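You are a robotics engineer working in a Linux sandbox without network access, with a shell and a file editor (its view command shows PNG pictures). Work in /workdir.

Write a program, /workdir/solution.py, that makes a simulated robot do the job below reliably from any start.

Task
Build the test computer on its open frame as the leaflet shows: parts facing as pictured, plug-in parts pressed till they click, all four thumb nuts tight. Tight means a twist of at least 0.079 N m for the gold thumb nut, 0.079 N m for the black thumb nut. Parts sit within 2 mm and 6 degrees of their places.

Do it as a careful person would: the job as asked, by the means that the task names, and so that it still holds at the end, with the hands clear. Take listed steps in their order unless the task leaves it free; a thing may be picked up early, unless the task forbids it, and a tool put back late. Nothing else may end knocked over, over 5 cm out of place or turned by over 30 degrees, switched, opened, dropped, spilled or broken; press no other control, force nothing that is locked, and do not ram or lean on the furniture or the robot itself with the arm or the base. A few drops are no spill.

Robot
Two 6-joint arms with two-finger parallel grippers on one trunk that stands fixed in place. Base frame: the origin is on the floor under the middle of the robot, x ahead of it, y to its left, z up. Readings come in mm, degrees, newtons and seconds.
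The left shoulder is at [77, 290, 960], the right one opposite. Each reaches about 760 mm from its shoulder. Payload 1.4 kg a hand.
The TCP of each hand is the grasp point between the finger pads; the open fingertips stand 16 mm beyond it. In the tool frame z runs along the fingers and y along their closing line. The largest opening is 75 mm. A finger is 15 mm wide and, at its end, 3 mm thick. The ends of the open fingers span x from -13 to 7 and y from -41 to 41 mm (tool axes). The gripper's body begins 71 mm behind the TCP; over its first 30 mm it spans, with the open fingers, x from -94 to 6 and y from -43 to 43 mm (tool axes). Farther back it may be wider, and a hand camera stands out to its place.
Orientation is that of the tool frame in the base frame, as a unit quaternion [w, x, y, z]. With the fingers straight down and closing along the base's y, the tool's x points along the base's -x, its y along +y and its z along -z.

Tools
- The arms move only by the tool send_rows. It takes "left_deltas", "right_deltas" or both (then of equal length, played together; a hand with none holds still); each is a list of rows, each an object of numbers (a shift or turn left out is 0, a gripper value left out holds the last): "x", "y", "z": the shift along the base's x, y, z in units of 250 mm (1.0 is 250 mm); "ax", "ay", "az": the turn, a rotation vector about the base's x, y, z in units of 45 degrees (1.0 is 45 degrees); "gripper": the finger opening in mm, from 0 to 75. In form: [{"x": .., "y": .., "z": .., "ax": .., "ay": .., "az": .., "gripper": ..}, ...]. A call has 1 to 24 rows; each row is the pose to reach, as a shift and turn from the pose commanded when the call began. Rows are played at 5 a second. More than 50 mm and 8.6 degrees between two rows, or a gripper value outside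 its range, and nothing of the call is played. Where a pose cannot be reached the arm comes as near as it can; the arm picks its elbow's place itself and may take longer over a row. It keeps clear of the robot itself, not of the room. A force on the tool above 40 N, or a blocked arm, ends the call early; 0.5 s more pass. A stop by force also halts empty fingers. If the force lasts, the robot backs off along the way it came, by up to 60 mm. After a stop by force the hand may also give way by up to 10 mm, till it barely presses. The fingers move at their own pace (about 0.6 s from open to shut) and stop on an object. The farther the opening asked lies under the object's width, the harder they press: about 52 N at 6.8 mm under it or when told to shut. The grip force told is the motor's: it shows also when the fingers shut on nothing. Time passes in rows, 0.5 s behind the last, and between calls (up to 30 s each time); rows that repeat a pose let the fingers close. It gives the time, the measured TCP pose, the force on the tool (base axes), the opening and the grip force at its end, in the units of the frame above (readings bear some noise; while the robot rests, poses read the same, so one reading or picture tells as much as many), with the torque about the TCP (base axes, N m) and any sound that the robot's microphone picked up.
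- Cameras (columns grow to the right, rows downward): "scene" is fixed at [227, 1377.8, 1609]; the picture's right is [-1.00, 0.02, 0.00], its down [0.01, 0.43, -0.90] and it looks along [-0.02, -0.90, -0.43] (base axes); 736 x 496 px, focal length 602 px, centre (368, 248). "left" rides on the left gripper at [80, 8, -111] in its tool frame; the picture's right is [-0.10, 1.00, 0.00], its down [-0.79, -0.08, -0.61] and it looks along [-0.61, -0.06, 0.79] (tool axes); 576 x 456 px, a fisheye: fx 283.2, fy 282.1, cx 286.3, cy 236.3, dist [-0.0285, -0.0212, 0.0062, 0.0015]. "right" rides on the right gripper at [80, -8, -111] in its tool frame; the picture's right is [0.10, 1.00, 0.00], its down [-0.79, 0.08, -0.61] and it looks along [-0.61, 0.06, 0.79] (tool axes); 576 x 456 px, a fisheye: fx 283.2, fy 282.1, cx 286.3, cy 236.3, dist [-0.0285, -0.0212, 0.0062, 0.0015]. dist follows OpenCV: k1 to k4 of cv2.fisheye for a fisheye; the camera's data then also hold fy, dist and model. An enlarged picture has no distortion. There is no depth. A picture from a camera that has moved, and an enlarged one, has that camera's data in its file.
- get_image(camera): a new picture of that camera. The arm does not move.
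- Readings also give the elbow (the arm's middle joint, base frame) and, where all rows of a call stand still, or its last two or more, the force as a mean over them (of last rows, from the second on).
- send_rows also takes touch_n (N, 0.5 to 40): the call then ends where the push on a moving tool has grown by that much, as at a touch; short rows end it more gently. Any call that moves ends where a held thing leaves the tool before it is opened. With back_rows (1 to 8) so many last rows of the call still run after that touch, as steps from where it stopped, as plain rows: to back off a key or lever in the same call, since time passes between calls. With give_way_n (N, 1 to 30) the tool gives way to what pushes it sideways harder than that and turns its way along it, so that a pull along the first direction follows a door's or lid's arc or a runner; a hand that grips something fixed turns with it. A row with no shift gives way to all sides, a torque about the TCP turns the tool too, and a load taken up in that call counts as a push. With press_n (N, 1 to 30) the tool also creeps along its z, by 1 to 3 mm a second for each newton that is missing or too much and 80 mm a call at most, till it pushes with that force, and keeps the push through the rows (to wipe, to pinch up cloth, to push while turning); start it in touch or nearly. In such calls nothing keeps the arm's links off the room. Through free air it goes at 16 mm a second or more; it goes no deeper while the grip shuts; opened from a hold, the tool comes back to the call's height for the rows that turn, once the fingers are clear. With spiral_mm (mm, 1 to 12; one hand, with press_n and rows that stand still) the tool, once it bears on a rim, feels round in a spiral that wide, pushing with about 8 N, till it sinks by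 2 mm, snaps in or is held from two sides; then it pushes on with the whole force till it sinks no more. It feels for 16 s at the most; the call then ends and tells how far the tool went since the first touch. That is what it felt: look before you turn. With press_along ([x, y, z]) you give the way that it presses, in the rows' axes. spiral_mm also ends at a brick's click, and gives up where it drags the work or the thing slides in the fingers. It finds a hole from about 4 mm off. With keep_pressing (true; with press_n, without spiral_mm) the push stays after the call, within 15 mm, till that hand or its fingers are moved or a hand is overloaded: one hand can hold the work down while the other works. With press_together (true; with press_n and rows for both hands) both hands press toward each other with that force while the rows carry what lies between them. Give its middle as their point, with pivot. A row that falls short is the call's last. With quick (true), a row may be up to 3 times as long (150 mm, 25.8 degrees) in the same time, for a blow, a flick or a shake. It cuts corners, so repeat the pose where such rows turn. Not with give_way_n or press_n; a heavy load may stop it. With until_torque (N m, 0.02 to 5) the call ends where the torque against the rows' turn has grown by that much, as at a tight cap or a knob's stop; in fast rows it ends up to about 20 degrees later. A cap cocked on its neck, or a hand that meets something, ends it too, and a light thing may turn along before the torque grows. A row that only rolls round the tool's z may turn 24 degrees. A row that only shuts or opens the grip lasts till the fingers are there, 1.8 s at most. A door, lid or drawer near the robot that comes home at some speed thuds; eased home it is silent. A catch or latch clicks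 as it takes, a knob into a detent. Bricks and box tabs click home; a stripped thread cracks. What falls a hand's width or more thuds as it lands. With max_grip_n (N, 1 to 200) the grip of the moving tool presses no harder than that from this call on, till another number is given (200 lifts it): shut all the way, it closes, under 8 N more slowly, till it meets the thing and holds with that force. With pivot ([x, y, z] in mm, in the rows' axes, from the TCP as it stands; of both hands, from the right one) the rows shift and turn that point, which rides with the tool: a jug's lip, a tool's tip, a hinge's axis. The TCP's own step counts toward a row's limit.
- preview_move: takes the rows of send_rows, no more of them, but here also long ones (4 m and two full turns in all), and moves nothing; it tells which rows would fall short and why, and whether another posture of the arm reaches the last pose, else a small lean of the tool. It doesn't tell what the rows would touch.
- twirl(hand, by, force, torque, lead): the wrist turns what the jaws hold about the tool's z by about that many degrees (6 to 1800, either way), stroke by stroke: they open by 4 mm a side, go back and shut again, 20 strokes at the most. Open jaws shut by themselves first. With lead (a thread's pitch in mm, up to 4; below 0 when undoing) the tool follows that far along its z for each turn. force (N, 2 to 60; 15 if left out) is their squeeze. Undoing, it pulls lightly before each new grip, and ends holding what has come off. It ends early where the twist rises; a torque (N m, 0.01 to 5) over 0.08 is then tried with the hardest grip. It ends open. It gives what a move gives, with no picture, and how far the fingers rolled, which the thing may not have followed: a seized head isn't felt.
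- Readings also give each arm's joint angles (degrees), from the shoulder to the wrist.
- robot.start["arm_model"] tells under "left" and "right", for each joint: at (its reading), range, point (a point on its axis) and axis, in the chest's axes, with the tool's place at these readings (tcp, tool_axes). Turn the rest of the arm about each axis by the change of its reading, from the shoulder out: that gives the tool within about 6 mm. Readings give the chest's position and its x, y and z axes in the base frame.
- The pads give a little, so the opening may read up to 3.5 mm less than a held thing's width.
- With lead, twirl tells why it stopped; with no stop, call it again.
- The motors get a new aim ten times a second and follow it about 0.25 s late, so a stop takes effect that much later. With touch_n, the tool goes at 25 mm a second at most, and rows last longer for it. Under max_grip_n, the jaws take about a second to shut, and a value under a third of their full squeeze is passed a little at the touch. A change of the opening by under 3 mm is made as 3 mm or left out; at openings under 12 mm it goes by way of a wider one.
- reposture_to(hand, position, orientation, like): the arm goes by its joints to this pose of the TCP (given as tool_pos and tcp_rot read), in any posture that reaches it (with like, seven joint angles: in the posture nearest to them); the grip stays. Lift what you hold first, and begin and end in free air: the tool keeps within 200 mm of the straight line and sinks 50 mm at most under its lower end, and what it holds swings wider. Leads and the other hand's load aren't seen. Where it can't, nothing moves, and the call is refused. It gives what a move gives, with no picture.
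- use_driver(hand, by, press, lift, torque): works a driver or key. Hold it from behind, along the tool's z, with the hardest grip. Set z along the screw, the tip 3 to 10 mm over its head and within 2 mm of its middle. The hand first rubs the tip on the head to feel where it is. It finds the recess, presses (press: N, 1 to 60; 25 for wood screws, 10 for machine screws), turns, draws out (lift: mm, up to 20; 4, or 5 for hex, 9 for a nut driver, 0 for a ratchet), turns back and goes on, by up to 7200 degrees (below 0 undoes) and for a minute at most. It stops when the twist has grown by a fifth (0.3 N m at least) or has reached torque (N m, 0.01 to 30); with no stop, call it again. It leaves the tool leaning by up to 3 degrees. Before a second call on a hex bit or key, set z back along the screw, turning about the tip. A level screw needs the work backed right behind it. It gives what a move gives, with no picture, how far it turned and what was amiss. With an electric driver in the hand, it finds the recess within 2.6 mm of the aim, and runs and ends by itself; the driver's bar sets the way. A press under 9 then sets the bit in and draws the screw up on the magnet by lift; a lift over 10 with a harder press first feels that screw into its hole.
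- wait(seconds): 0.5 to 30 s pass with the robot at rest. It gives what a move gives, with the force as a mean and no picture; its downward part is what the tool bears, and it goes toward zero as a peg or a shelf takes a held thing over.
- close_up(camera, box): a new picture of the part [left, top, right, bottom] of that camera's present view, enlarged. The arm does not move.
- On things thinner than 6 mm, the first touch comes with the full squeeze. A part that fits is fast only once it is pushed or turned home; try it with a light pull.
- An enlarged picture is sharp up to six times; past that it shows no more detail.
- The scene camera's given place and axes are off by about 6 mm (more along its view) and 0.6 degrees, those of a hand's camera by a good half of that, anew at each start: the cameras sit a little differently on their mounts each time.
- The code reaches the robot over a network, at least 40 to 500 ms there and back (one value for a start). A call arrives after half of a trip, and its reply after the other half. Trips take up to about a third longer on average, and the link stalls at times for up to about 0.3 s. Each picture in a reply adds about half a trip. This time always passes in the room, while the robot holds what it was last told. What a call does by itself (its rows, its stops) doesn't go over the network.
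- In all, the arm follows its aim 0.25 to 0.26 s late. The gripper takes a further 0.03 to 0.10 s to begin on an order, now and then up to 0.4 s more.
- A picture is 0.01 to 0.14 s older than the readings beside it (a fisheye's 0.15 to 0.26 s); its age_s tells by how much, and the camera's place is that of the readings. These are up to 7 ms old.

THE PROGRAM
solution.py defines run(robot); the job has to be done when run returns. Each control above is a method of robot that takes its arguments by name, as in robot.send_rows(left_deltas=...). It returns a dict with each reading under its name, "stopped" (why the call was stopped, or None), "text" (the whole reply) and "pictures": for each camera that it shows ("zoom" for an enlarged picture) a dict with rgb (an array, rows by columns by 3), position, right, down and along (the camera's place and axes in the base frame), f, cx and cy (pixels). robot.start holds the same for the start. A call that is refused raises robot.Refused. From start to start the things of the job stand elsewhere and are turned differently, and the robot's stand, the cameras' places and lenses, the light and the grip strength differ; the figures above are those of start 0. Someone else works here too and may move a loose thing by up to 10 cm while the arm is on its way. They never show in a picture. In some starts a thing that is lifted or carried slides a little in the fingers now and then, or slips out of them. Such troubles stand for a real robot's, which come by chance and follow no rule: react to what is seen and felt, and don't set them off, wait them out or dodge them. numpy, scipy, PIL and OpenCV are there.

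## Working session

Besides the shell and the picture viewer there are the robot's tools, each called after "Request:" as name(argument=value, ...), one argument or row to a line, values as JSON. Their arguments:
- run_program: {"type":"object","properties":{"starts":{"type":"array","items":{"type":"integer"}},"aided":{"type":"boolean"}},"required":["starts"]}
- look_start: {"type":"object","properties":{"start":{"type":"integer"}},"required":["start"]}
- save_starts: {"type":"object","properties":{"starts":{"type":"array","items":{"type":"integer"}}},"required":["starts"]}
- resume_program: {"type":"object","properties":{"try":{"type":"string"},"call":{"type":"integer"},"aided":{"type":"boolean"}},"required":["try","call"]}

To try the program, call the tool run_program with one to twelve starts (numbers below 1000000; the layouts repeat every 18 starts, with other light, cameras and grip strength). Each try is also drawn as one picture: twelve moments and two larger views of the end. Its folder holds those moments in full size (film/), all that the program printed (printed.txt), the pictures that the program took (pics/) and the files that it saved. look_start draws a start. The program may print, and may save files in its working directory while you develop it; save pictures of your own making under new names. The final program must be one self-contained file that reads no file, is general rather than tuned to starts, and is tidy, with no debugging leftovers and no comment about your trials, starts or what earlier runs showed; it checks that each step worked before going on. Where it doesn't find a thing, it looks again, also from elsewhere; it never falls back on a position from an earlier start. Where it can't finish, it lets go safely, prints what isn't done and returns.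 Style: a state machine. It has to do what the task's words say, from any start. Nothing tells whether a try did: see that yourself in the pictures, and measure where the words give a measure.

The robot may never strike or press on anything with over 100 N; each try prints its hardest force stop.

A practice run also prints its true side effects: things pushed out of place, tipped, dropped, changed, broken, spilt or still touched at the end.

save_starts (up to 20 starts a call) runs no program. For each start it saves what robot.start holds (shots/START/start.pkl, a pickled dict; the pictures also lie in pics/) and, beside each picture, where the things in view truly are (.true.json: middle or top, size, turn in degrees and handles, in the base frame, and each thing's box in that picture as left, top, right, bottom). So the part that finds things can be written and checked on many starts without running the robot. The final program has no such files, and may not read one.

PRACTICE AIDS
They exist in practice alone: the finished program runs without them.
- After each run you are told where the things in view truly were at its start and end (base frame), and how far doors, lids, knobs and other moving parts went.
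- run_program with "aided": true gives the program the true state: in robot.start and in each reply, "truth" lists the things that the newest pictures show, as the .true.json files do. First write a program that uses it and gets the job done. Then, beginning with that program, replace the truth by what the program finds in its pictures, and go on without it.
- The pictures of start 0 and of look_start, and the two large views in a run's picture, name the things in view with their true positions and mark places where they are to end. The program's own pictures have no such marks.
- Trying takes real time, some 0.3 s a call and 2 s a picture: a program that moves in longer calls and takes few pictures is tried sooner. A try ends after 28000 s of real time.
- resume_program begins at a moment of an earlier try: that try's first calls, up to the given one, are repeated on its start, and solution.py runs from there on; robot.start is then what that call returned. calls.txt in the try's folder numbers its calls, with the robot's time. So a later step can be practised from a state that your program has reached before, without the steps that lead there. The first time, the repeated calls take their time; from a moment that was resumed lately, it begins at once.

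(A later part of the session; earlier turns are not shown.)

```bash
cd /workdir; cat src/c_vision.py; cat dev/replay.py; cat dev/ck.py
```

```text
# -------------------------------------------------------------------- shapes

class Solid:
    """A convex body between two polygons with parallel sides."""

    def __init__(self, under, over, colour, frame=None, sharp=True):
        frame = np.eye(4) if frame is None else frame
        under, over = apply(frame, under), apply(frame, over)
        count = len(under)
        index = np.arange(count)
        ahead = np.roll(index, -1)
        self.corners = np.vstack([under, over])
        around = under[ahead] - under + over[ahead] - over
        ends = [np.cross(ring[1] - ring[0], ring[2] - ring[1]) for ring in (under, over)]
        normals = unit(np.vstack([np.cross(around, over - under), *ends]))
        bases = np.vstack([under, under[0], over[0]])
        self.normals = normals * np.sign(((bases - self.corners.mean(0)) * normals).sum(1))[:, None]
        self.offsets = (self.normals * bases).sum(1)
        self.edges = np.concatenate([np.stack(pair, 1) for pair in
                                     ((under, under[ahead]), (over, over[ahead]), (under, over))])
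        self.faces = np.vstack([np.c_[index, np.full(count, count)], np.c_[index, np.full(count, count + 1)],
                                np.c_[index, np.roll(index, 1)]])
        self.soft = np.r_[np.zeros(2 * count, bool), np.full(count, count > 8)]
        self.colour = np.full(3, np.nan) if colour is None else np.array(colour, float)
        self.sharp = sharp


def level(outline, z):
    return np.c_[np.asarray(outline, float), np.full(len(outline), z)]


def oblong(xs, ys, z):
    return level([(xs[0], ys[0]), (xs[1], ys[0]), (xs[1], ys[1]), (xs[0], ys[1])], z)


def prism(outline, zs, colour, frame=None, sharp=True):
    return Solid(level(outline, zs[0]), level(outline, zs[1]), colour, frame, sharp)


def box(xs, ys, zs, colour, frame=None, sharp=True):
    return Solid(oblong(xs, ys, zs[0]), oblong(xs, ys, zs[1]), colour, frame, sharp)


def span(middle, width):
    return middle - width / 2, middle + width / 2


def rod(x, y, diameters, zs, colour, frame=None, sides=16, start=0.0, sharp=True):
    angles = np.radians(start) + np.arange(sides) * 2 * np.pi / sides
    circle = np.c_[np.cos(angles), np.sin(angles)] / 2
    under, over = (level((x, y) + circle * d, z) for d, z in zip(np.broadcast_to(diameters, 2), zs))
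    return Solid(under, over, colour, frame, sharp)


def wall(xs, ys, zs, colour, inward, bevel=(0.0, 0.0)):
    """A wall whose top is bevelled on the side that inward (x, y) points to. bevel: width and depth."""
    limits = np.array([xs, ys], float)
    axis = int(inward[1] != 0)
    far = int(inward[axis] > 0)
    outer, inner = limits[axis, 1 - far], limits[axis, far]
    section = [(outer, zs[0]), (inner, zs[0]), (inner, zs[1] - bevel[1]),
               (inner - inward[axis] * bevel[0], zs[1]), (outer, zs[1])]
    if not bevel[0]:
        return box(xs, ys, zs, colour)
    order = [0, 2, 1] if axis == 0 else [2, 0, 1]
    return Solid(*(level(section, end)[:, order] for end in limits[1 - axis]), colour)


def well(x, y, size, zs, thickness, colour, bevel=(0.0, 0.0)):
    """Four walls round a middle. size: their outer measures."""
    xs, ys = span(x, size[0]), span(y, size[1])
    wx, wy = np.broadcast_to(thickness, 2)
    return [wall((xs[0], xs[0] + wx), ys, zs, colour, (1, 0), bevel),
            wall((xs[1] - wx, xs[1]), ys, zs, colour, (-1, 0), bevel),
            wall(xs, (ys[0], ys[0] + wy), zs, colour, (0, 1), bevel),
            wall(xs, (ys[1] - wy, ys[1]), zs, colour, (0, -1), bevel)]


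class Shape:
    """A thing made of convex solids."""

    def __init__(self, solids):
        self.solids = solids
        counts = np.array([len(s.offsets) for s in solids])
        self.first = np.r_[0, np.cumsum(counts)[:-1]]
        self.normals = np.vstack([s.normals for s in solids])
        self.offsets = np.concatenate([s.offsets for s in solids])
        self.colours = np.repeat([s.colour for s in solids], counts, axis=0)
        drawn = [(s, k) for s, k in zip(solids, self.first) if s.sharp] or [(solids[0], 0)]
        self.edges = np.concatenate([s.edges for s, _ in drawn])
        self.faces = np.vstack([s.faces + k for s, k in drawn])
        self.soft = np.concatenate([s.soft for s, _ in drawn])
        self.corners = np.vstack([s.corners for s in solids])
        self.low, self.high = self.corners.min(0), self.corners.max(0)
        self.middle, self.radius = (self.low + self.high) / 2, norm(self.high - self.low) / 2
        self.centres = np.array([s.corners.mean(0) for s in solids])
        self.radii = np.array([np.linalg.norm(s.corners - s.corners.mean(0), axis=1).max() for s in solids])

    def cast(self, origin, rays):
        """Distance along each ray to the shape, and the face that it meets."""
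        depth, face = np.full(len(rays), np.inf), np.zeros(len(rays), int)
        toward = self.centres - origin
        near = (toward ** 2).sum(1) - (rays @ toward.T) ** 2 <= self.radii ** 2
        for k in np.flatnonzero(near.any(0)):
            solid, chosen = self.solids[k], np.flatnonzero(near[:, k])
            slope = rays[chosen] @ solid.normals.T
            slope[slope == 0] = 1e-12
            reach = (solid.offsets - solid.normals @ origin) / slope
            entering = np.where(slope < 0, reach, -np.inf)
            enter, leave = entering.max(1), np.where(slope > 0, reach, np.inf).min(1)
            hit = (enter < leave) & (enter > 0) & (enter < depth[chosen])
            depth[chosen[hit]] = enter[hit]
            face[chosen[hit]] = self.first[k] + entering[hit].argmax(1)
        return depth, face

    def distance(self, points):
        """Distance of points from the shape, a little short near corners and negative inside."""
        heights = points @ self.normals.T - self.offsets
        return np.maximum.reduceat(heights, self.first, axis=1).min(1)


def joined(things):
    """One shape out of several (shape, pose) pairs."""
    return Shape([Solid(*np.split(solid.corners, 2), solid.colour, frame, solid.sharp)
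                  for shape, frame in things for solid in shape.solids])


def cast(things, origin, rays, favour=0.0):
    """Depth, colour, normal and index of what each ray meets among (shape, pose) pairs. The first wins close calls."""
    depth, which = np.full(len(rays), np.inf), np.full(len(rays), -1)
    colour, normal = np.full((len(rays), 3), np.nan), np.zeros((len(rays), 3))
    for k, (shape, frame) in enumerate(things):
        toward = apply(frame, shape.middle) - origin
        chosen = np.flatnonzero(toward @ toward - (rays @ toward) ** 2 <= shape.radius ** 2)
        if len(chosen):
            reach, face = shape.cast(apply(inverse(frame), origin), rays[chosen] @ frame[:3, :3])
            hit = reach < depth[chosen] - favour * (which[chosen] == 0)
            chosen, face = chosen[hit], face[hit]
            depth[chosen], which[chosen] = reach[hit], k
            colour[chosen], normal[chosen] = shape.colours[face], shape.normals[face] @ frame[:3, :3].T
    return depth, colour, normal, which


# ------------------------------------------------------------------ pictures

def sample(image, pixels):
    """Bilinear samples of an image at pixel positions of any leading shape."""
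    flat = np.asarray(pixels, np.float32).reshape(-1, 2)
    count = len(flat)
    flat = np.vstack([flat, np.zeros((-count % 512, 2), np.float32)]).reshape(-1, 512, 2)
    values = cv2.remap(image, flat, None, cv2.INTER_LINEAR, borderMode=cv2.BORDER_REPLICATE)
    return values.reshape(-1, *image.shape[2:])[:count].reshape(*np.shape(pixels)[:-1], *image.shape[2:])


def tones(rgb):
    """Brightness and two colour axes that do not change with exposure."""
    logs = np.log(np.maximum(rgb, 0) + 12.0)
    red, green, blue = logs[..., 0], logs[..., 1], logs[..., 2]
    return np.stack([(red + green + blue) / 3, red - blue, green - (red + blue) / 2], -1)


def likeness(seen, expected):
    """How well seen colours agree with expected ones, from 0 to 1; one half where none is expected."""
    want = tones(np.nan_to_num(expected, nan=100.0))
    miss = tones(seen) - want
    slack = 0.13 + 0.3 * np.hypot(want[..., 1], want[..., 2])
    dimming = np.where(miss[..., 0] < 0, 0.62, 0.48)
    value = np.exp(-0.5 * ((miss[..., 0] / dimming) ** 2 + (miss[..., 1] ** 2 + miss[..., 2] ** 2) / slack ** 2))
    return np.where(np.isnan(expected[..., 0]), 0.5, value)


class View:
    """A picture, its lens and the camera's pose."""

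    def __init__(self, picture, eye=None, gain=(1.0, 1.0, 1.0)):
        self.rgb = picture["rgb"].astype(np.float32) * np.float32(gain)
        self.size = np.array(self.rgb.shape[1::-1])
        self.focal = np.array([picture["f"], picture.get("fy", picture["f"])], float)
        self.centre = np.array([picture["cx"], picture["cy"]], float) - 0.5
        self.dist = np.array(picture["dist"], float) if "dist" in picture else None
        axes = np.array([picture["right"], picture["down"], picture["along"]], float).T
        self.read = pose(picture["position"], Rotation.from_matrix(axes).as_matrix())
        self.eye = self.read if eye is None else eye
        self.blurs = {}

    def bent(self, angle):
        square = angle * angle
        k = self.dist
        return angle * (1 + square * (k[0] + square * (k[1] + square * (k[2] + square * k[3]))))

    def project(self, points):
        local = (points - self.eye[:3, 3]) @ self.eye[:3, :3]
        if self.dist is None:
            return local[..., :2] / np.maximum(local[..., 2:], 1.0) * self.focal + self.centre
        off = np.hypot(local[..., :1], local[..., 1:2]) + 1e-9
        return local[..., :2] / off * self.bent(np.arctan2(off, local[..., 2:])) * self.focal + self.centre

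    def rays(self, pixels):
        flat = (np.asarray(pixels, float) - self.centre) / self.focal
        if self.dist is None:
            return unit(np.concatenate([flat, np.ones_like(flat[..., :1])], -1)) @ self.eye[:3, :3].T
        off = np.linalg.norm(flat, axis=-1, keepdims=True) + 1e-9
        angle = off.copy()
        for _ in range(6):
            angle = np.minimum(angle + off - self.bent(angle), 1.5)
        return np.concatenate([flat / off * np.sin(angle), np.cos(angle)], -1) @ self.eye[:3, :3].T

    def on_level(self, pixels, height):
        rays = self.rays(pixels)
        return self.eye[:3, 3] + rays * (height - self.eye[2, 3]) / np.minimum(rays[..., 2:], -1e-3)

    def shows(self, pixels, border=3.0):
        inside = ((pixels > border) & (pixels < self.size - 1 - border)).all(-1)
        if self.dist is not None:
            inside &= np.linalg.norm(pixels - self.centre, axis=-1) < 0.97 * self.focal[0] - border
        return inside

    def grain(self, point):
        """Millimetres to a pixel at a point."""
        across = unit(np.cross(point - self.eye[:3, 3], self.eye[:3, 1]))
        return 1.0 / max(norm(self.project(point + across) - self.project(point)), 1e-3)

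    def blurred(self, sigma):
        sigma = max(0.7, round(sigma * 2) / 2)
        if sigma not in self.blurs:
            self.blurs[sigma] = cv2.GaussianBlur(self.rgb, (0, 0), sigma)
        return self.blurs[sigma]


# -------------------------------------------------------------- model fitting

def shaded(colour, normal):
    return colour * np.maximum(0.62 + 0.38 * normal[..., 2:], 0.45)


def points_along(ends, step):
    """Evenly spaced points on a set of edges, with the index of the edge for each."""
    lengths = np.linalg.norm(ends[:, 1] - ends[:, 0], axis=1)
    totals = np.cumsum(lengths)
    marks = np.arange(step / 2, lengths.sum(), step)
    edge = np.minimum(np.searchsorted(totals, marks), len(totals) - 1)
    share = 1 - (totals[edge] - marks) / lengths[edge]
    return ends[edge, 0] + (ends[edge, 1] - ends[edge, 0]) * share[:, None], edge


class Outline:
    """Points on those edges of a shape that a view should show, with the colours on either side."""

    def __init__(self, view, shape, frame, others=(), most=500):
        origin = view.eye[:3, 3]
        facing = shape.normals @ apply(inverse(frame), origin) > shape.offsets
        front = facing[shape.faces]
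        ends = shape.edges[np.where(shape.soft, front[:, 0] != front[:, 1], front.any(1))]
        step = np.linalg.norm(ends[:, 1] - ends[:, 0], axis=1).sum() / 1500 + 0.01
        points = apply(frame, points_along(ends, step)[0])
        points = points[view.shows(view.project(points))]
        self.grain = view.grain(np.median(points, axis=0)) if len(points) else 1e3
        local, edge = points_along(ends, max(3.0 * self.grain, step * len(points) / (3 * most)))
        keep = view.shows(view.project(apply(frame, local)))
        edge, local = edge[keep], local[keep]
        along = unit(ends[edge, 1] - ends[edge, 0])
        points = apply(frame, local)
        reach = np.linalg.norm(points - origin, axis=1)
        across = np.cross(unit(points - origin), along @ frame[:3, :3].T)
        usable = np.linalg.norm(across, axis=1) > 0.2
        across = unit(across)
        sides = np.vstack([points + across * k for k in (-0.03, 0.03, -1.5 * self.grain, 1.5 * self.grain)])
        depth, colour, normal, which = (a.reshape(4, len(points), *a.shape[1:]) for a in
                                        cast([(shape, frame), *others], origin, unit(sides - origin), 3.0))
        usable &= (np.abs(depth[:2].min(0) - reach) < 0.6) & (which[:2] == 0).any(0)
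        usable &= ~((which[2:] != 0) & (depth[2:] < reach - 3)).any(0)
        usable &= ~(np.isnan(colour[2:, :, 0]) & (which[2:] == 0)).any(0)
        same = (colour[2] == colour[3]).all(1)
        usable &= ~((colour[0] == colour[1]).all(1) & ((normal[0] * normal[1]).sum(1) > 0.85))
        usable &= ~(same & ((normal[2] * normal[3]).sum(1) > 0.85))
        self.points, self.along, self.across = local[usable], along[usable], across[usable] @ frame[:3, :3]
        self.before, self.after = shaded(colour[2], normal[2])[usable], shaded(colour[3], normal[3])[usable]
        change = np.nan_to_num(self.after - self.before)
        self.signed = (np.linalg.norm(change, axis=1) > 45) & ~same[usable]
        self.toward = unit(change)
        self.weight = np.where(self.signed, 1.0, np.where(same[usable], 0.35, 0.7))
        self.model_error = np.bincount(edge[usable])[edge[usable]] * (0.2 / self.grain) ** 2
        self.view, self.frame = view, frame

    def in_picture(self):
        """Pixel, direction along the edge and direction across it for each point."""
        points, axes = apply(self.frame, self.points), self.frame[:3, :3]
        pixels = self.view.project(points)
        along = unit(self.view.project(points + 0.1 * self.along @ axes.T) - pixels)
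        across = along[:, ::-1] * (1, -1)
        side = self.view.project(points + 0.1 * self.across @ axes.T) - pixels
        return pixels, along, across * np.sign((across * side).sum(1))[:, None]

    def slopes(self, middle):
        """Pixels that each point moves across its edge for a twist about a middle."""
< truncated lines 297-329 >
...elf.view.blurred(sigma)
        across = self.in_picture()[2] * 1.3 * sigma
        pixels = self.view.project(placed(frames, self.points))
        before, after = sample(image, pixels - across), sample(image, pixels + across)
        value = self.strength(before, after) * (0.15 + 0.85 * np.sqrt(
            likeness(before, self.before) * likeness(after, self.after)))
        return value * self.view.shows(pixels) @ self.weight / (self.weight.sum() + 3)


class Pattern:
    """Points on a shape and round it, with the colours that a view should show there."""

    def __init__(self, view, shape, frame, others=(), across=18):
        origin = view.eye[:3, 3]
        pixels = view.project(apply(frame, np.vstack([shape.corners, shape.edges.mean(1)])))
        margin = 0.1 * np.ptp(pixels, axis=0).max() + 1
        low, high = np.maximum(pixels.min(0) - margin, 0), np.minimum(pixels.max(0) + margin, view.size)
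        step = math.sqrt(np.prod(np.maximum(high - low, 1))) / across
        grid = np.stack(np.meshgrid(*(np.arange(a, max(b, a + 1), step) for a, b in zip(low, high))), -1)
        rays = view.rays(grid.reshape(-1, 2))
        depth, colour, normal, which = cast([(shape, frame), *others], origin, rays, 3.0)
        own = which == 0
        near = cv2.dilate(own.reshape(grid.shape[:2]).astype(np.uint8), np.ones((5, 5))).ravel() > 0
        distance = norm(apply(frame, shape.middle) - origin)
        keep = near & ~np.isnan(colour[:, 0]) & view.shows(grid.reshape(-1, 2))
        keep &= own | (depth > distance - shape.radius)
        depth = np.where(own, depth, np.minimum(depth, distance + shape.radius))
        self.points = apply(inverse(frame), origin + rays[keep] * depth[keep, None])
        self.colours, self.own = shaded(colour, normal)[keep], own[keep]
        _, kind, counts = np.unique(np.c_[colour, own][keep], axis=0, return_inverse=True, return_counts=True)
        self.weight = 1 / np.sqrt(counts[kind.ravel()] + 6.0)
        self.view = view

    def rate(self, frames):
        """Agreement of the colours for poses near the pattern's own, from 0 to 1."""
        if self.own.sum() < 4:
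            return np.zeros(len(frames))
        pixels = self.view.project(placed(frames, self.points))
        value = likeness(sample(self.view.blurred(0.7), pixels), self.colours)
        value = np.where(self.view.shows(pixels), value, 0.3)
        inner, outer = self.weight * self.own, self.weight * ~self.own
        return value @ inner / inner.sum() * np.sqrt((value @ outer + 0.3) / (outer.sum() + 0.4))


@functools.lru_cache(maxsize=None)
def aspects(shape):
    """How a shape looks from all round: the directions and, for each, points with their colours, normals and areas."""
    rises, swings = np.linspace(0.994, -0.994, 160), 2.39996 * np.arange(160)
    ways = np.c_[np.sqrt(1 - rises ** 2)[:, None] * np.c_[np.cos(swings), np.sin(swings)], rises]
    corners, grid, looks = shape.corners - shape.middle, (np.indices((20, 20)).reshape(2, -1).T + 0.5) / 20, []
    for way in ways:
        axes = np.linalg.svd(corners - np.outer(corners @ way, way), full_matrices=False)[2][:2]
        low, size, origin = (corners @ axes.T).min(0), np.ptp(corners @ axes.T, axis=0), shape.middle + 2000 * way
        rays = unit(shape.middle + (low + grid * size) @ axes - origin)
        depth, face = shape.cast(origin, rays)
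        hits = np.flatnonzero(np.isfinite(depth))
        some = hits[np.linspace(0, len(hits) - 1, 73).astype(int)]
        areas = len(hits) / len(grid) * size.prod() / len(some) / np.maximum(shape.normals[face[some]] @ way, 0.25)
        looks.append((origin + rays[some] * depth[some, None], shape.colours[face[some]], shape.normals[face[some]], areas))
    return ways, *map(np.array, zip(*looks))


class Evidence:
    """Tells how much better the part of a picture round a point is explained with a shape in it than without."""

    def __init__(self, view, shape, others, point):
        self.view, self.shape, self.point = view, shape, point
        self.step = max(shape.radius / view.grain(point) / 25, 1.0)
        self.low = view.project(point) - 55 * self.step
        grid = self.low + self.step * np.moveaxis(np.indices((111, 111)), 0, -1)
        depth, colour, normal, _ = cast(others, view.eye[:3, 3], view.rays(grid.reshape(-1, 2)))
        expected, self.seen = shaded(colour, normal).reshape(111, 111, 3), sample(view.blurred(0.5 * self.step), grid)
        slack = min(round(1.5 / self.step / view.grain(point)), 3) or 1
        shifts = itertools.product((-slack, 0, slack), repeat=2)
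        self.usual = np.max([likeness(self.seen, np.roll(expected, shift, (0, 1))) for shift in shifts], axis=0)
        self.depth = np.where(view.shows(grid), depth.reshape(111, 111), 0.0)

    def rate(self, frames):
        """For some poses: the gain summed over the area in square millimetres that shows, and that area."""
        ways, points, colours, normals, areas = aspects(self.shape)
        origin, axes = self.view.eye[:3, 3], frames[:, :3, :3]
        sight = origin - placed(frames, self.shape.middle[None])[:, 0]
        own = unit(np.einsum("kij,ki->kj", axes, sight))
        k = (own @ ways.T).argmax(1)
        points = placed(frames, points[k])
        cells = tuple(np.moveaxis(np.clip(np.rint((self.view.project(points) - self.low) / self.step), 0, 110).astype(int), -1, 0))
        reach = np.linalg.norm(points - origin, axis=-1)
        areas = areas[k] * np.maximum(np.einsum("kij,kj->ki", normals[k], own), 0) * (reach < self.depth[cells] + 4.0)
        areas *= (norm(self.point - origin) / reach) ** 2
        value = likeness(self.seen[cells], shaded(colours[k], normals[k] @ axes.swapaxes(1, 2)))
        return (np.log((value + 0.15) / (self.usual[cells] + 0.15)) * areas).sum(1), areas.sum(1)


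def peaks(scores, offsets):
    """Keeps only the local maxima of each profile, at their exact offsets."""
    left, centre, right = scores[:, :-2], scores[:, 1:-1], scores[:, 2:]
    top = (centre > left) & (centre >= right)
    exact = 0.5 * (left - right) / np.minimum(left - 2 * centre + right, -1e-9)
    return centre * top, offsets[1:-1] + np.clip(exact, -0.5, 0.5) * (offsets[1] - offsets[0])


class Match:
    """The pose of a shape in some views, found from a guess and its covariance (twists about the shape's middle)."""

    def __init__(self, views, shape, guess, covariance, others=(), most=400):
        self.views, self.shape, self.guess, self.others, self.most = views, shape, guess, others, most
        self.middle = apply(guess, shape.middle)
        self.prior = self.covariance = covariance
        self.twist, self.support, self.count, self.slopes = np.zeros(6), 0.0, 0, np.zeros((1, 6))

    @property
    def frame(self):
        return twisted(self.guess, self.middle, self.twist)

    @property
    def surprise(self):
        return math.sqrt(self.twist @ np.linalg.solve(self.prior, self.twist))

    @property
    def doubt(self):
        """How far from the guess its edges may be, in millimetres."""
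        return math.sqrt(np.mean((self.slopes @ self.prior * self.slopes).sum(1)))

    @property
    def moved(self):
        """How far from the guess its edges are, in millimetres."""
        return math.sqrt(np.mean((self.slopes @ self.twist) ** 2))

    def outlines(self, most):
        found = [Outline(view, self.shape, self.frame, self.others, most) for view in self.views]
        return [outline for outline in found if len(outline.points) >= 4]

    def colouring(self):
        """How well the colours agree at the fitted pose."""
        patterns = [Pattern(view, self.shape, self.frame, self.others) for view in self.views]
        seen = [pattern.own.sum() * 1.0 for pattern in patterns]
        return sum(p.rate(self.frame[None])[0] * n for p, n in zip(patterns, seen)) / (sum(seen) + 1)

    def solve(self):
        """Searches as widely as the covariance asks for, then draws the shape onto the edges."""
        outlines = self.outlines(120)
        if not outlines:
            return self
        self.slopes = np.vstack([outline.slopes(self.middle) * outline.grain for outline in outlines])
        if self.doubt < 0.8:
            return self.refine(3.0 * self.doubt)
        trials = []
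        for twist in self.search(outlines, self.slopes, self.doubt):
            trial = copy.copy(self)
            trial.twist = twist
            trials.append(trial.refine(max(1.8, 0.15 * self.doubt)))
        return max(trials, key=lambda trial: trial.support - 0.004 * trial.surprise ** 2)

    def search(self, outlines, slopes, doubt):
        """Promising twists, by drawing ever closer samples round the best ones."""
        random = np.random.default_rng(0)
        root = np.linalg.cholesky(self.prior)
        sizes, ways = np.linalg.eigh(root.T @ slopes.T @ slopes @ root / len(slopes))
        root, sizes = root @ ways, np.sqrt(np.maximum(sizes, 1e-6))
        across = int(np.clip(self.shape.radius / 8, 18, 50))
        patterns = [Pattern(outline.view, self.shape, self.guess, self.others, across) for outline in outlines]
        best, width = np.zeros((1, 6)), 1.3 * doubt
        finest = max(0.5, min(outline.grain for outline in outlines))
        while True:
            steps = random.normal(size=(400, 6)) * np.minimum(width / sizes, 1.3 / len(best) ** 0.3)
            draws = np.vstack([best, best[random.integers(len(best), size=400)] + steps * random.uniform(0.3, 1, (400, 1))])
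            frames = twisted(self.guess, self.middle, draws @ root.T)
            scores = sum(outline.rate(frames, 0.2 * width) for outline in outlines)
            scores += sum(pattern.rate(frames) for pattern in patterns) * min(width / finest / 3, 2.0)
            scores = scores / len(outlines) - 0.002 * (draws ** 2).sum(1)
            order = np.argsort(-scores)
            best = draws[spaced(draws * sizes, order, 0.35 * width, 8)]
            width *= 0.8 if doubt > 8 else 0.55
            if width < finest:
                close = order[scores[order] > 0.88 * scores.max()]
                return draws[spaced(draws * sizes, close if len(close) else order, 2 * finest, 2)] @ root.T

    def refine(self, reach):
        """Draws the shape onto the edges that lie within a reach in millimetres."""
        prior = np.linalg.inv(self.prior)
        while True:
            outlines = self.outlines(self.most)
            if not outlines:
                self.support, self.count, self.covariance = 0.0, 0, self.prior
                return self
            lines = []
            for outline in outlines:
                wide = max(reach / outline.grain, 3.0)
                offsets = np.linspace(-wide - 1, wide + 1, int(min(4 * wide, 40)) // 2 * 2 + 5)
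                scores = outline.profiles(offsets, max(0.8, min(wide / 6, 0.5 / outline.grain)))
                lines.append((outline.slopes(self.middle + self.twist[:3]), *peaks(scores, offsets), outline, wide))
            step = np.zeros(6)
            for narrow in (0.6, 0.6, 0.45, 0.45, 0.3, 0.3, 0.25):
                information, pull, found, total = prior.copy(), -prior @ self.twist, 0.0, 0.0
                for rows, scores, places, outline, wide in lines:
                    weight, width = outline.weight, max(narrow * wide, 0.9)
                    chance = scores * np.exp(-0.5 * ((places - (rows @ step)[:, None]) / width) ** 2)
                    mass = chance.sum(1)
                    target = (chance * places).sum(1) / (mass + 1e-12)
                    trust = weight * mass / (mass + 0.05)
                    scale = trust / (max(1.0, weight.sum() / 40.0) * (0.7 * width) ** 2 + outline.model_error)
                    information += (rows.T * scale) @ rows
                    pull += rows.T @ (scale * target)
                    found, total = found + trust.sum(), total + weight.sum()
                step = np.linalg.solve(information, pull)
            self.twist = self.twist + step
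            self.support, self.count, self.covariance = found / total, int(total), np.linalg.inv(information)
            finest = 3.0 * min(outline.grain for outline in outlines)
            if reach <= finest:
                return self
            reach = max(reach / 2.2, 0.9 * finest)
# offline pictures of a run: job,arm=at_pictures(run,ck_before,ck_after) ; arm.picture() gives recorded or resampled views
exec(open('/workdir/dev/ck.py').read())
def call_pics(run):
    calls=[int(l.split()[0]) for l in open('/workdir/runs/%s/calls.txt'%run) if 'get_image' in l or 'close_up' in l]
    return dict(zip(calls,[n for n in pics(run) if not n.startswith('000')]))
def cks(run): return [(int(l.split()[2]),*l.split(' t=')[0].split(None,4)[3:]) for l in open('/workdir/runs/%s/printed.txt'%run) if l.startswith('== checkpoint')]
class Fake:
    def __init__(s,side,P): s.side=side; s.P=P
    def get_image(s,camera): return dict(pictures={camera:s.P[0]})
    def close_up(s,camera,box):
        w=View(s.P[0]); w.eye=pose(); l,t,r,b=box
        rays=w.rays(np.array([(l,t),(r,t),(l,b),(r,b),((l+r)/2,t),((l+r)/2,b),(l,(t+b)/2),(r,(t+b)/2)])); fl=rays[:,:2]/np.maximum(rays[:,2:],.2)
        lo,hi=fl.min(0),fl.max(0); f=576/(hi-lo).max(); c=288-f*(lo+hi)/2
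        d={k:s.P[0][k] for k in('position','right','down','along')}; d.update(f=f,cx=c[0],cy=c[1],rgb=np.zeros((576,576,3),np.uint8))
        v=View(d); v.eye=pose(); R=v.rays(np.stack(np.meshgrid(np.arange(576),np.arange(576)),-1))
        for p in sorted(s.P,key=lambda p:p['f']):
            u=View(p); u.eye=pose(); px=u.project(R*500); ok=u.shows(px,0.)|(p is s.P[0]); d['rgb'][ok]=sample(p['rgb'],px)[ok]
        return dict(pictures=dict(zoom=d))
def at_pictures(run,a,b):
    names=[n for c,n in call_pics(run).items() if a<c<=b]; side=[n.split('_')[1] for n in names if 'zoom' not in n][0]
    names=names[[k for k,n in enumerate(names) if 'zoom' not in n][0]:]
    job,old=ck(run,b),ck(run,a); arm=job.arms[side=='right']
    for t,o in zip(job.scene.things,old.scene.things):
        if o.local is None: t.local,t.hand,t.last=None,None,o.last
    arm.robot=Fake(side,[loadpic(run,n) for n in names]); return job,arm
# offline checkpoint loading: exec(open('dev/ck.py').read()); job=ck('037',171)
import glob,sys,pickle
exec(''.join(open(f).read() for f in sorted(glob.glob('/workdir/src/*.py'))))
exec(open('/workdir/dev/trace.py').read()); exec(open('/workdir/dev/harness.py').read()); TR['dir']='/tmp'
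class _R: start={}; Refused=type('Refused',(Exception,),{})
def ck(run,call): return restore(_R(),run,call)[1]
exec(open('/workdir/dev/tools.py').read())
import json
def loadpic(run,name):
    d=json.load(open('/workdir/runs/%s/pics/%s.json'%(run,name))); d['rgb']=np.array(Image.open('/workdir/runs/%s/pics/%s.png'%(run,name)).convert('RGB')); return d
def pics(run): return sorted((os.path.basename(f)[:-5] for f in glob.glob('/workdir/runs/%s/pics/*.json'%run) if 'true' not in f),key=lambda n:int(n.split('_')[0]))
```

```bash
cd /workdir; sed -n 105,150p src/g_sight.py; cat src/a_geom.py; cat src/e_world.py
```

```text
        """Fits a thing to a picture, as widely as the doubt about it and a change since the last look ask."""
        view.eye = arm.eye
        middle, radius = thing.middle, min(thing.shape.radius, 150.0)
        own = thing.rows(middle)[:, thing.slot]
        rows = thing.rows(middle) - arm.calibration.eye_rows(arm.posture, middle)
        sight = middle - view.eye[:3, 3]
        noise = variances([0.08] * 3 + [math.degrees(0.08 / radius)] * 3) + own @ change @ own.T
        noise[:3, :3] += np.outer(sight, sight) * (0.14 / radius + 1.0 / radius ** 2) ** 2
        match = Match([view], thing.shape, thing.pose, self.belief.doubt(rows) + noise, self.scenery(thing)).solve()
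        match.rows, match.change, match.colours = rows, change, match.colouring()
        match.quality = math.sqrt(match.support * match.colours) * (match.count >= 8)
        match.good = match.quality >= np.interp(min(match.doubt, 0.6 * match.moved + 0.5), (1.0, 4.0), (0.3, 0.42)) and match.surprise < 7.0
        return match

    def adopt(self, thing, match):
        self.belief.loosen(thing, match.change)
        self.belief.learn(match.rows, match.prior, match.twist, match.covariance)

    def measure(self, arm, view, thing, change=STILL, upset=None, least=0.0):
        """Measures a thing that may have moved a little or, if that fits clearly better, a good deal."""
        match = self.match(arm, view, thing, change)
        if upset is not None and (match.quality < 0.62 or match.surprise > 4.0):
            wide = self.match(arm, view, thing, upset)
            match = wide if wide.good and (wide.quality > match.quality + 0.06 or not match.good) else match
        good = match.good and match.quality >= least
        trace("measure", thing.name + "*" * (match.change is upset), match, good, view, self)
        if good and not (thing.hand is arm and thing.seen and match.moved < 0.1):
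            self.adopt(thing, match)
            view.eye, thing.seen = arm.eye, True
        return good

    def exposure(self, view, thing, frame=None):
        """The share of a thing that is in a picture and not hidden."""
        points = apply(thing.pose if frame is None else frame, thing.shape.edges.mean(1)[::len(thing.shape.edges) // 60 + 1])
        reach = np.linalg.norm(points - view.eye[:3, 3], axis=1)
        depth = cast(self.scenery(thing), view.eye[:3, 3], unit(points - view.eye[:3, 3]))[0]
        return np.mean(view.shows(view.project(points)) & (depth > reach - 5))

    def zoom(self, arm, points, margin=10.0):
        """An enlarged picture of some points and their surroundings."""
        lens = arm.lens
        lens.eye = arm.eye
        pixels = lens.project(np.asarray(points))
        low, high = pixels.min(0), pixels.max(0)
        least = max(48.0 * (lens.rays((low + high) / 2) @ lens.eye[:3, 2]) ** 2, 16.0)
        half = min(max((high - low).max() / 2 + margin / lens.grain(np.mean(points, axis=0)), least), 200.0)
import contextlib
import copy
import functools
import itertools
import math

import cv2
import numpy as np
from scipy.sparse import coo_matrix
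from scipy.sparse.csgraph import dijkstra
from scipy.spatial import ConvexHull
from scipy.spatial.transform import Rotation

# ------------------------------------------------------------------ geometry
# Poses are 4x4 matrices, lengths are millimetres and angles are degrees.

UP = np.array([0.0, 0.0, 1.0])


def turn(vector):
    """Rotation matrix of a rotation vector."""
    return cv2.Rodrigues(np.radians(np.asarray(vector, float)))[0]


def turn_of(matrix):
    """Rotation vector of a rotation matrix or pose."""
    return Rotation.from_matrix(matrix[:3, :3]).as_rotvec(degrees=True)


def rx(angle):
    return turn((angle, 0, 0))


def ry(angle):
    return turn((0, angle, 0))


def rz(angle):
    return turn((0, 0, angle))


def pose(place=(0, 0, 0), axes=None):
    result = np.eye(4)
    result[:3, 3] = place
    if axes is not None:
        result[:3, :3] = axes
    return result


def inverse(frame):
    return pose(-frame[:3, :3].T @ frame[:3, 3], frame[:3, :3].T)


def apply(frame, points):
    return np.asarray(points, float) @ frame[:3, :3].T + frame[:3, 3]


def shifted(frame, shift):
    """The pose moved along the outer axes."""
    return pose(frame[:3, 3] + shift, frame[:3, :3])


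def raised(frame, height):
    return shifted(frame, UP * height)


def turned_about(frame, point, axes):
    """The pose turned about a point, both given in the outer axes."""
    return pose(point + axes @ (frame[:3, 3] - point), axes @ frame[:3, :3])


def placed(frames, points):
    """The same points under many poses."""
    return points @ np.swapaxes(frames[..., :3, :3], -1, -2) + frames[..., None, :3, 3]


def twisted(frame, middle, twists):
    """The pose after one or many twists: a shift and a turn about a middle, in the outer axes."""
    axes = Rotation.from_rotvec(twists[..., 3:], degrees=True).as_matrix()
    result = np.tile(np.eye(4), twists.shape[:-1] + (1, 1))
    result[..., :3, :3] = axes @ frame[..., :3, :3]
    result[..., :3, 3] = middle + twists[..., :3] + (axes @ (frame[..., :3, 3] - middle)[..., None])[..., 0]
    return result


def lever(frame, point):
    """Turns a twist in a frame's own axes about its origin into one in the outer axes about a point."""
    axes = frame[:3, :3]
    result = np.kron(np.eye(2), axes)
    result[:3, 3:] = np.radians(np.cross(axes.T, point - frame[:3, 3])).T
    return result


def variances(spread, axes=None):
    """Covariance of a twist from its spread along the given axes."""
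    basis = np.kron(np.eye(2), np.eye(3) if axes is None else axes)
    return basis @ np.diag(np.square(spread, dtype=float)) @ basis.T


def spaced(points, order, distance, count):
    """Indices of the first points in an order that keep a distance from each other."""
    chosen = []
    for index in order:
        if not chosen or np.linalg.norm(points[chosen] - points[index], axis=1).min() > distance:
            chosen.append(index)
            if len(chosen) == count:
                break
    return chosen


def blend(first, second, share):
    swing = turn_of(second[:3, :3] @ first[:3, :3].T)
    return pose(first[:3, 3] + share * (second[:3, 3] - first[:3, 3]), turn(share * swing) @ first[:3, :3])


def gap(first, second):
    """Distance and angle between two poses."""
    return norm(first[:3, 3] - second[:3, 3]), norm(turn_of(first[:3, :3] @ second[:3, :3].T))


def heading(frame):
    return math.degrees(math.atan2(frame[1, 0], frame[0, 0]))


def lean(frame):
    """Angle between a pose's z axis and the vertical."""
    return math.degrees(math.acos(np.clip(frame[2, 2], -1, 1)))


def wrap(angle, period=360.0):
    return (angle + period / 2) % period - period / 2


def norm(vector):
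    return float(np.linalg.norm(vector))


def unit(vectors):
    vectors = np.asarray(vectors, float)
    return vectors / (np.linalg.norm(vectors, axis=-1, keepdims=True) + 1e-12)


def hand_axes(yaw=0.0, pitch=0.0, roll=0.0):
    """Tool axes: fingers down, rolled sideways, pitched forward, then turned about the vertical."""
    return rz(yaw) @ ry(-pitch) @ rx(roll) @ np.diag([-1.0, 1.0, -1.0])



# ------------------------------------------------------- what is known, and how well

class Belief:
    """A Kalman filter over the arms' calibration and the poses of all things."""

    def __init__(self):
        self.covariance = np.zeros((0, 0))
        self.members = []

    def enrol(self, member, covariance):
        size = len(self.covariance)
        member.slot = slice(size, size + len(covariance))
        self.covariance = np.pad(self.covariance, (0, len(covariance)))
        self.members.append(member)
        self.reset(member, covariance)

    def reset(self, member, covariance):
        self.covariance[member.slot] = self.covariance[:, member.slot] = 0.0
        self.covariance[member.slot, member.slot] = covariance

    def loosen(self, member, covariance):
        self.covariance[member.slot, member.slot] += covariance

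    def derive(self, member, rows, covariance):
        """Makes a member's error follow from the others', to within a covariance."""
        shared = rows @ self.covariance
        self.covariance[member.slot], self.covariance[:, member.slot] = shared, shared.T
        self.covariance[member.slot, member.slot] = shared @ rows.T + covariance

    def rows(self, member, block):
        result = np.zeros((len(block), len(self.covariance)))
        result[:, member.slot] = block
        return result

    def doubt(self, rows):
        return rows @ self.covariance @ rows.T

    def learn(self, rows, prior, value, posterior):
        """Takes in what has been learnt of a quantity: its prior covariance, its value and its new covariance."""
        gain = np.linalg.solve(prior, rows @ self.covariance).T
        change = gain @ value
        for member in self.members:
            member.correct(change[member.slot])
        self.covariance -= gain @ (prior - posterior) @ gain.T
        self.covariance = (self.covariance + self.covariance.T) / 2

    def tie(self, rows, covariance):
        """Takes in that a quantity is as expected, to within a covariance."""
        prior = self.doubt(rows) + covariance
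        self.learn(rows, prior, np.zeros(len(rows)), np.zeros_like(prior))


class Posture:
    """Joint readings and the direction in which each joint moved last."""

    def __init__(self, q, trend):
        self.q, self.trend = np.array(q, float), np.array(trend, float)


class Calibration:
    """Where a hand and its camera truly are for given joint readings."""

    STAND, JOINTS, DRIFT, MOUNT = slice(0, 6), slice(6, 36), slice(30, 36), slice(36, 42)
    WANDER = np.array([0.07, 0.1, 0.12, 0.25, 0.2, 0.2])
    SPREAD = np.concatenate([(1.0, 1.0, 2.0, 0.15, 0.15, 0.15), (0.5, 0.8, 1.5, 3.0, 1.8, 2.0),
                             (0.2, 0.4, 0.3, 0.6, 1.2, 0.3), (0.01, 0.6, 1.0, 3.0, 5.0, 12.0),
                             (0.08, 0.05, 0.03, 0.05, 0.06, 0.05), WANDER, (3.0, 3.0, 3.5, 0.35, 0.35, 0.5)])
    USUAL = np.array([0.0, 30.0, 80.0, 50.0, 90.0, 0.0])

    def __init__(self, chain, mount, belief):
        self.chain, self.mount, self.belief = chain, mount, belief
        self.values = np.zeros(len(self.SPREAD))
        belief.enrol(self, np.diag(self.SPREAD ** 2))

    def correct(self, change):
        self.values = self.values + change

    def terms(self, posture):
        """Each joint's error is made of an offset, a scale error, sag, backlash and a slow drift."""
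        points, hinges, tool = self.chain.links(posture.q)
        weight = (np.cross(UP, apply(tool, (-35.0, 0.0, -95.0)) - points) * hinges).sum(1) / 300
        return np.hstack([np.eye(6), np.diag((posture.q - self.USUAL) / 50), np.diag(weight),
                          np.diag(posture.trend), np.eye(6)])

    def stand(self):
        return twisted(np.eye(4), self.chain.base, self.values[self.STAND])

    def errors(self, posture):
        return self.terms(posture) @ self.values[self.JOINTS]

    def tool(self, posture):
        return self.stand() @ self.chain.tool(posture.q + self.errors(posture))

    def eye(self, posture):
        return self.tool(posture) @ twisted(self.mount, self.mount[:3, 3], self.values[self.MOUNT])

    def tool_rows(self, posture, point):
        """How the hand's twist about a point depends on the filter's state."""
        points, hinges, _ = self.chain.links(posture.q + self.errors(posture))
        points, hinges = apply(self.stand(), points), hinges @ self.stand()[:3, :3].T
        block = np.zeros((6, len(self.values)))
        block[:, self.STAND] = lever(pose(points[0]), point)
        block[:, self.JOINTS] = np.vstack([np.radians(np.cross(hinges, point - points)).T, hinges.T]) @ self.terms(posture)
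        return self.belief.rows(self, block)

    def eye_rows(self, posture, point):
        rows = self.tool_rows(posture, point)
        rows[:, self.slot][:, self.MOUNT] = lever(pose(self.eye(posture)[:3, 3], self.tool(posture)[:3, :3]), point)
        return rows

    def wander(self, distance):
        """Lets the drift forget itself over a distance (degrees) that the joints have moved."""
        keep = math.exp(-distance / 60.0)
        index = np.arange(self.slot.start, self.slot.stop)[self.DRIFT]
        covariance = self.belief.covariance
        covariance[index] *= keep
        covariance[:, index] *= keep
        covariance[index, index] += (1 - keep ** 2) * self.WANDER ** 2
        self.values[self.DRIFT] *= keep

    def exact(self, tool, trend=np.zeros(6)):
        """Joint readings at which the hand truly has a pose."""
        true = q = self.chain.joints(inverse(self.stand()) @ tool)
        for _ in range(3):
            q = true - self.errors(Posture(q, trend))
        return q

    def roughly(self, tools):
        """Joint readings, to about a degree, for many true poses."""
        true = self.chain.joints(inverse(self.stand()) @ tools)
        offsets, scales = self.values[self.JOINTS].reshape(5, 6)[:2]
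        q = true - offsets - scales * (true - self.USUAL) / 50
        q[..., 2] = np.minimum(q[..., 2], 19.0 + 4.0 * (true[..., 2] - 14.5))
        return q

    def leeway(self, tools):
        return leeway(self.roughly(tools))


class Thing:
    """A thing on the bench or in a hand. Its pose is kept in the world, or in the tool frame while it is held."""

    def __init__(self, name, kind, belief):
        self.name, self.kind, self.shape, self.belief = name, kind, kind.shape, belief
        self.local, self.hand, self.width, self.seen, self.last = None, None, 0.0, False, None
        belief.enrol(self, np.zeros((6, 6)))

    @property
    def pose(self):
        return self.local if self.hand is None else self.hand.tool @ self.local

    @property
    def middle(self):
        return apply(self.pose, self.shape.middle)

    def put(self, local, covariance, hand=None):
        self.local, self.hand, self.seen = local, hand, self.seen and hand is None
        self.belief.reset(self, covariance)

    def put_on(self, carrier, local, covariance):
        self.local, self.hand = carrier.pose @ local, None
        self.belief.derive(self, carrier.rows(self.middle), covariance)

    def forget(self):
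        self.last, self.local, self.hand, self.seen = self.pose, None, None, False

    def correct(self, change):
        if self.local is not None:
            self.local = twisted(self.local, apply(self.local, self.shape.middle), change)

    def rows(self, point):
        """How the thing's twist about a point depends on the filter's state."""
        if self.hand is None:
            return self.belief.rows(self, lever(pose(self.middle), point))
        own = self.belief.rows(self, lever(pose(self.middle, self.hand.tool[:3, :3]), point))
        return own + self.hand.calibration.tool_rows(self.hand.posture, point)
```

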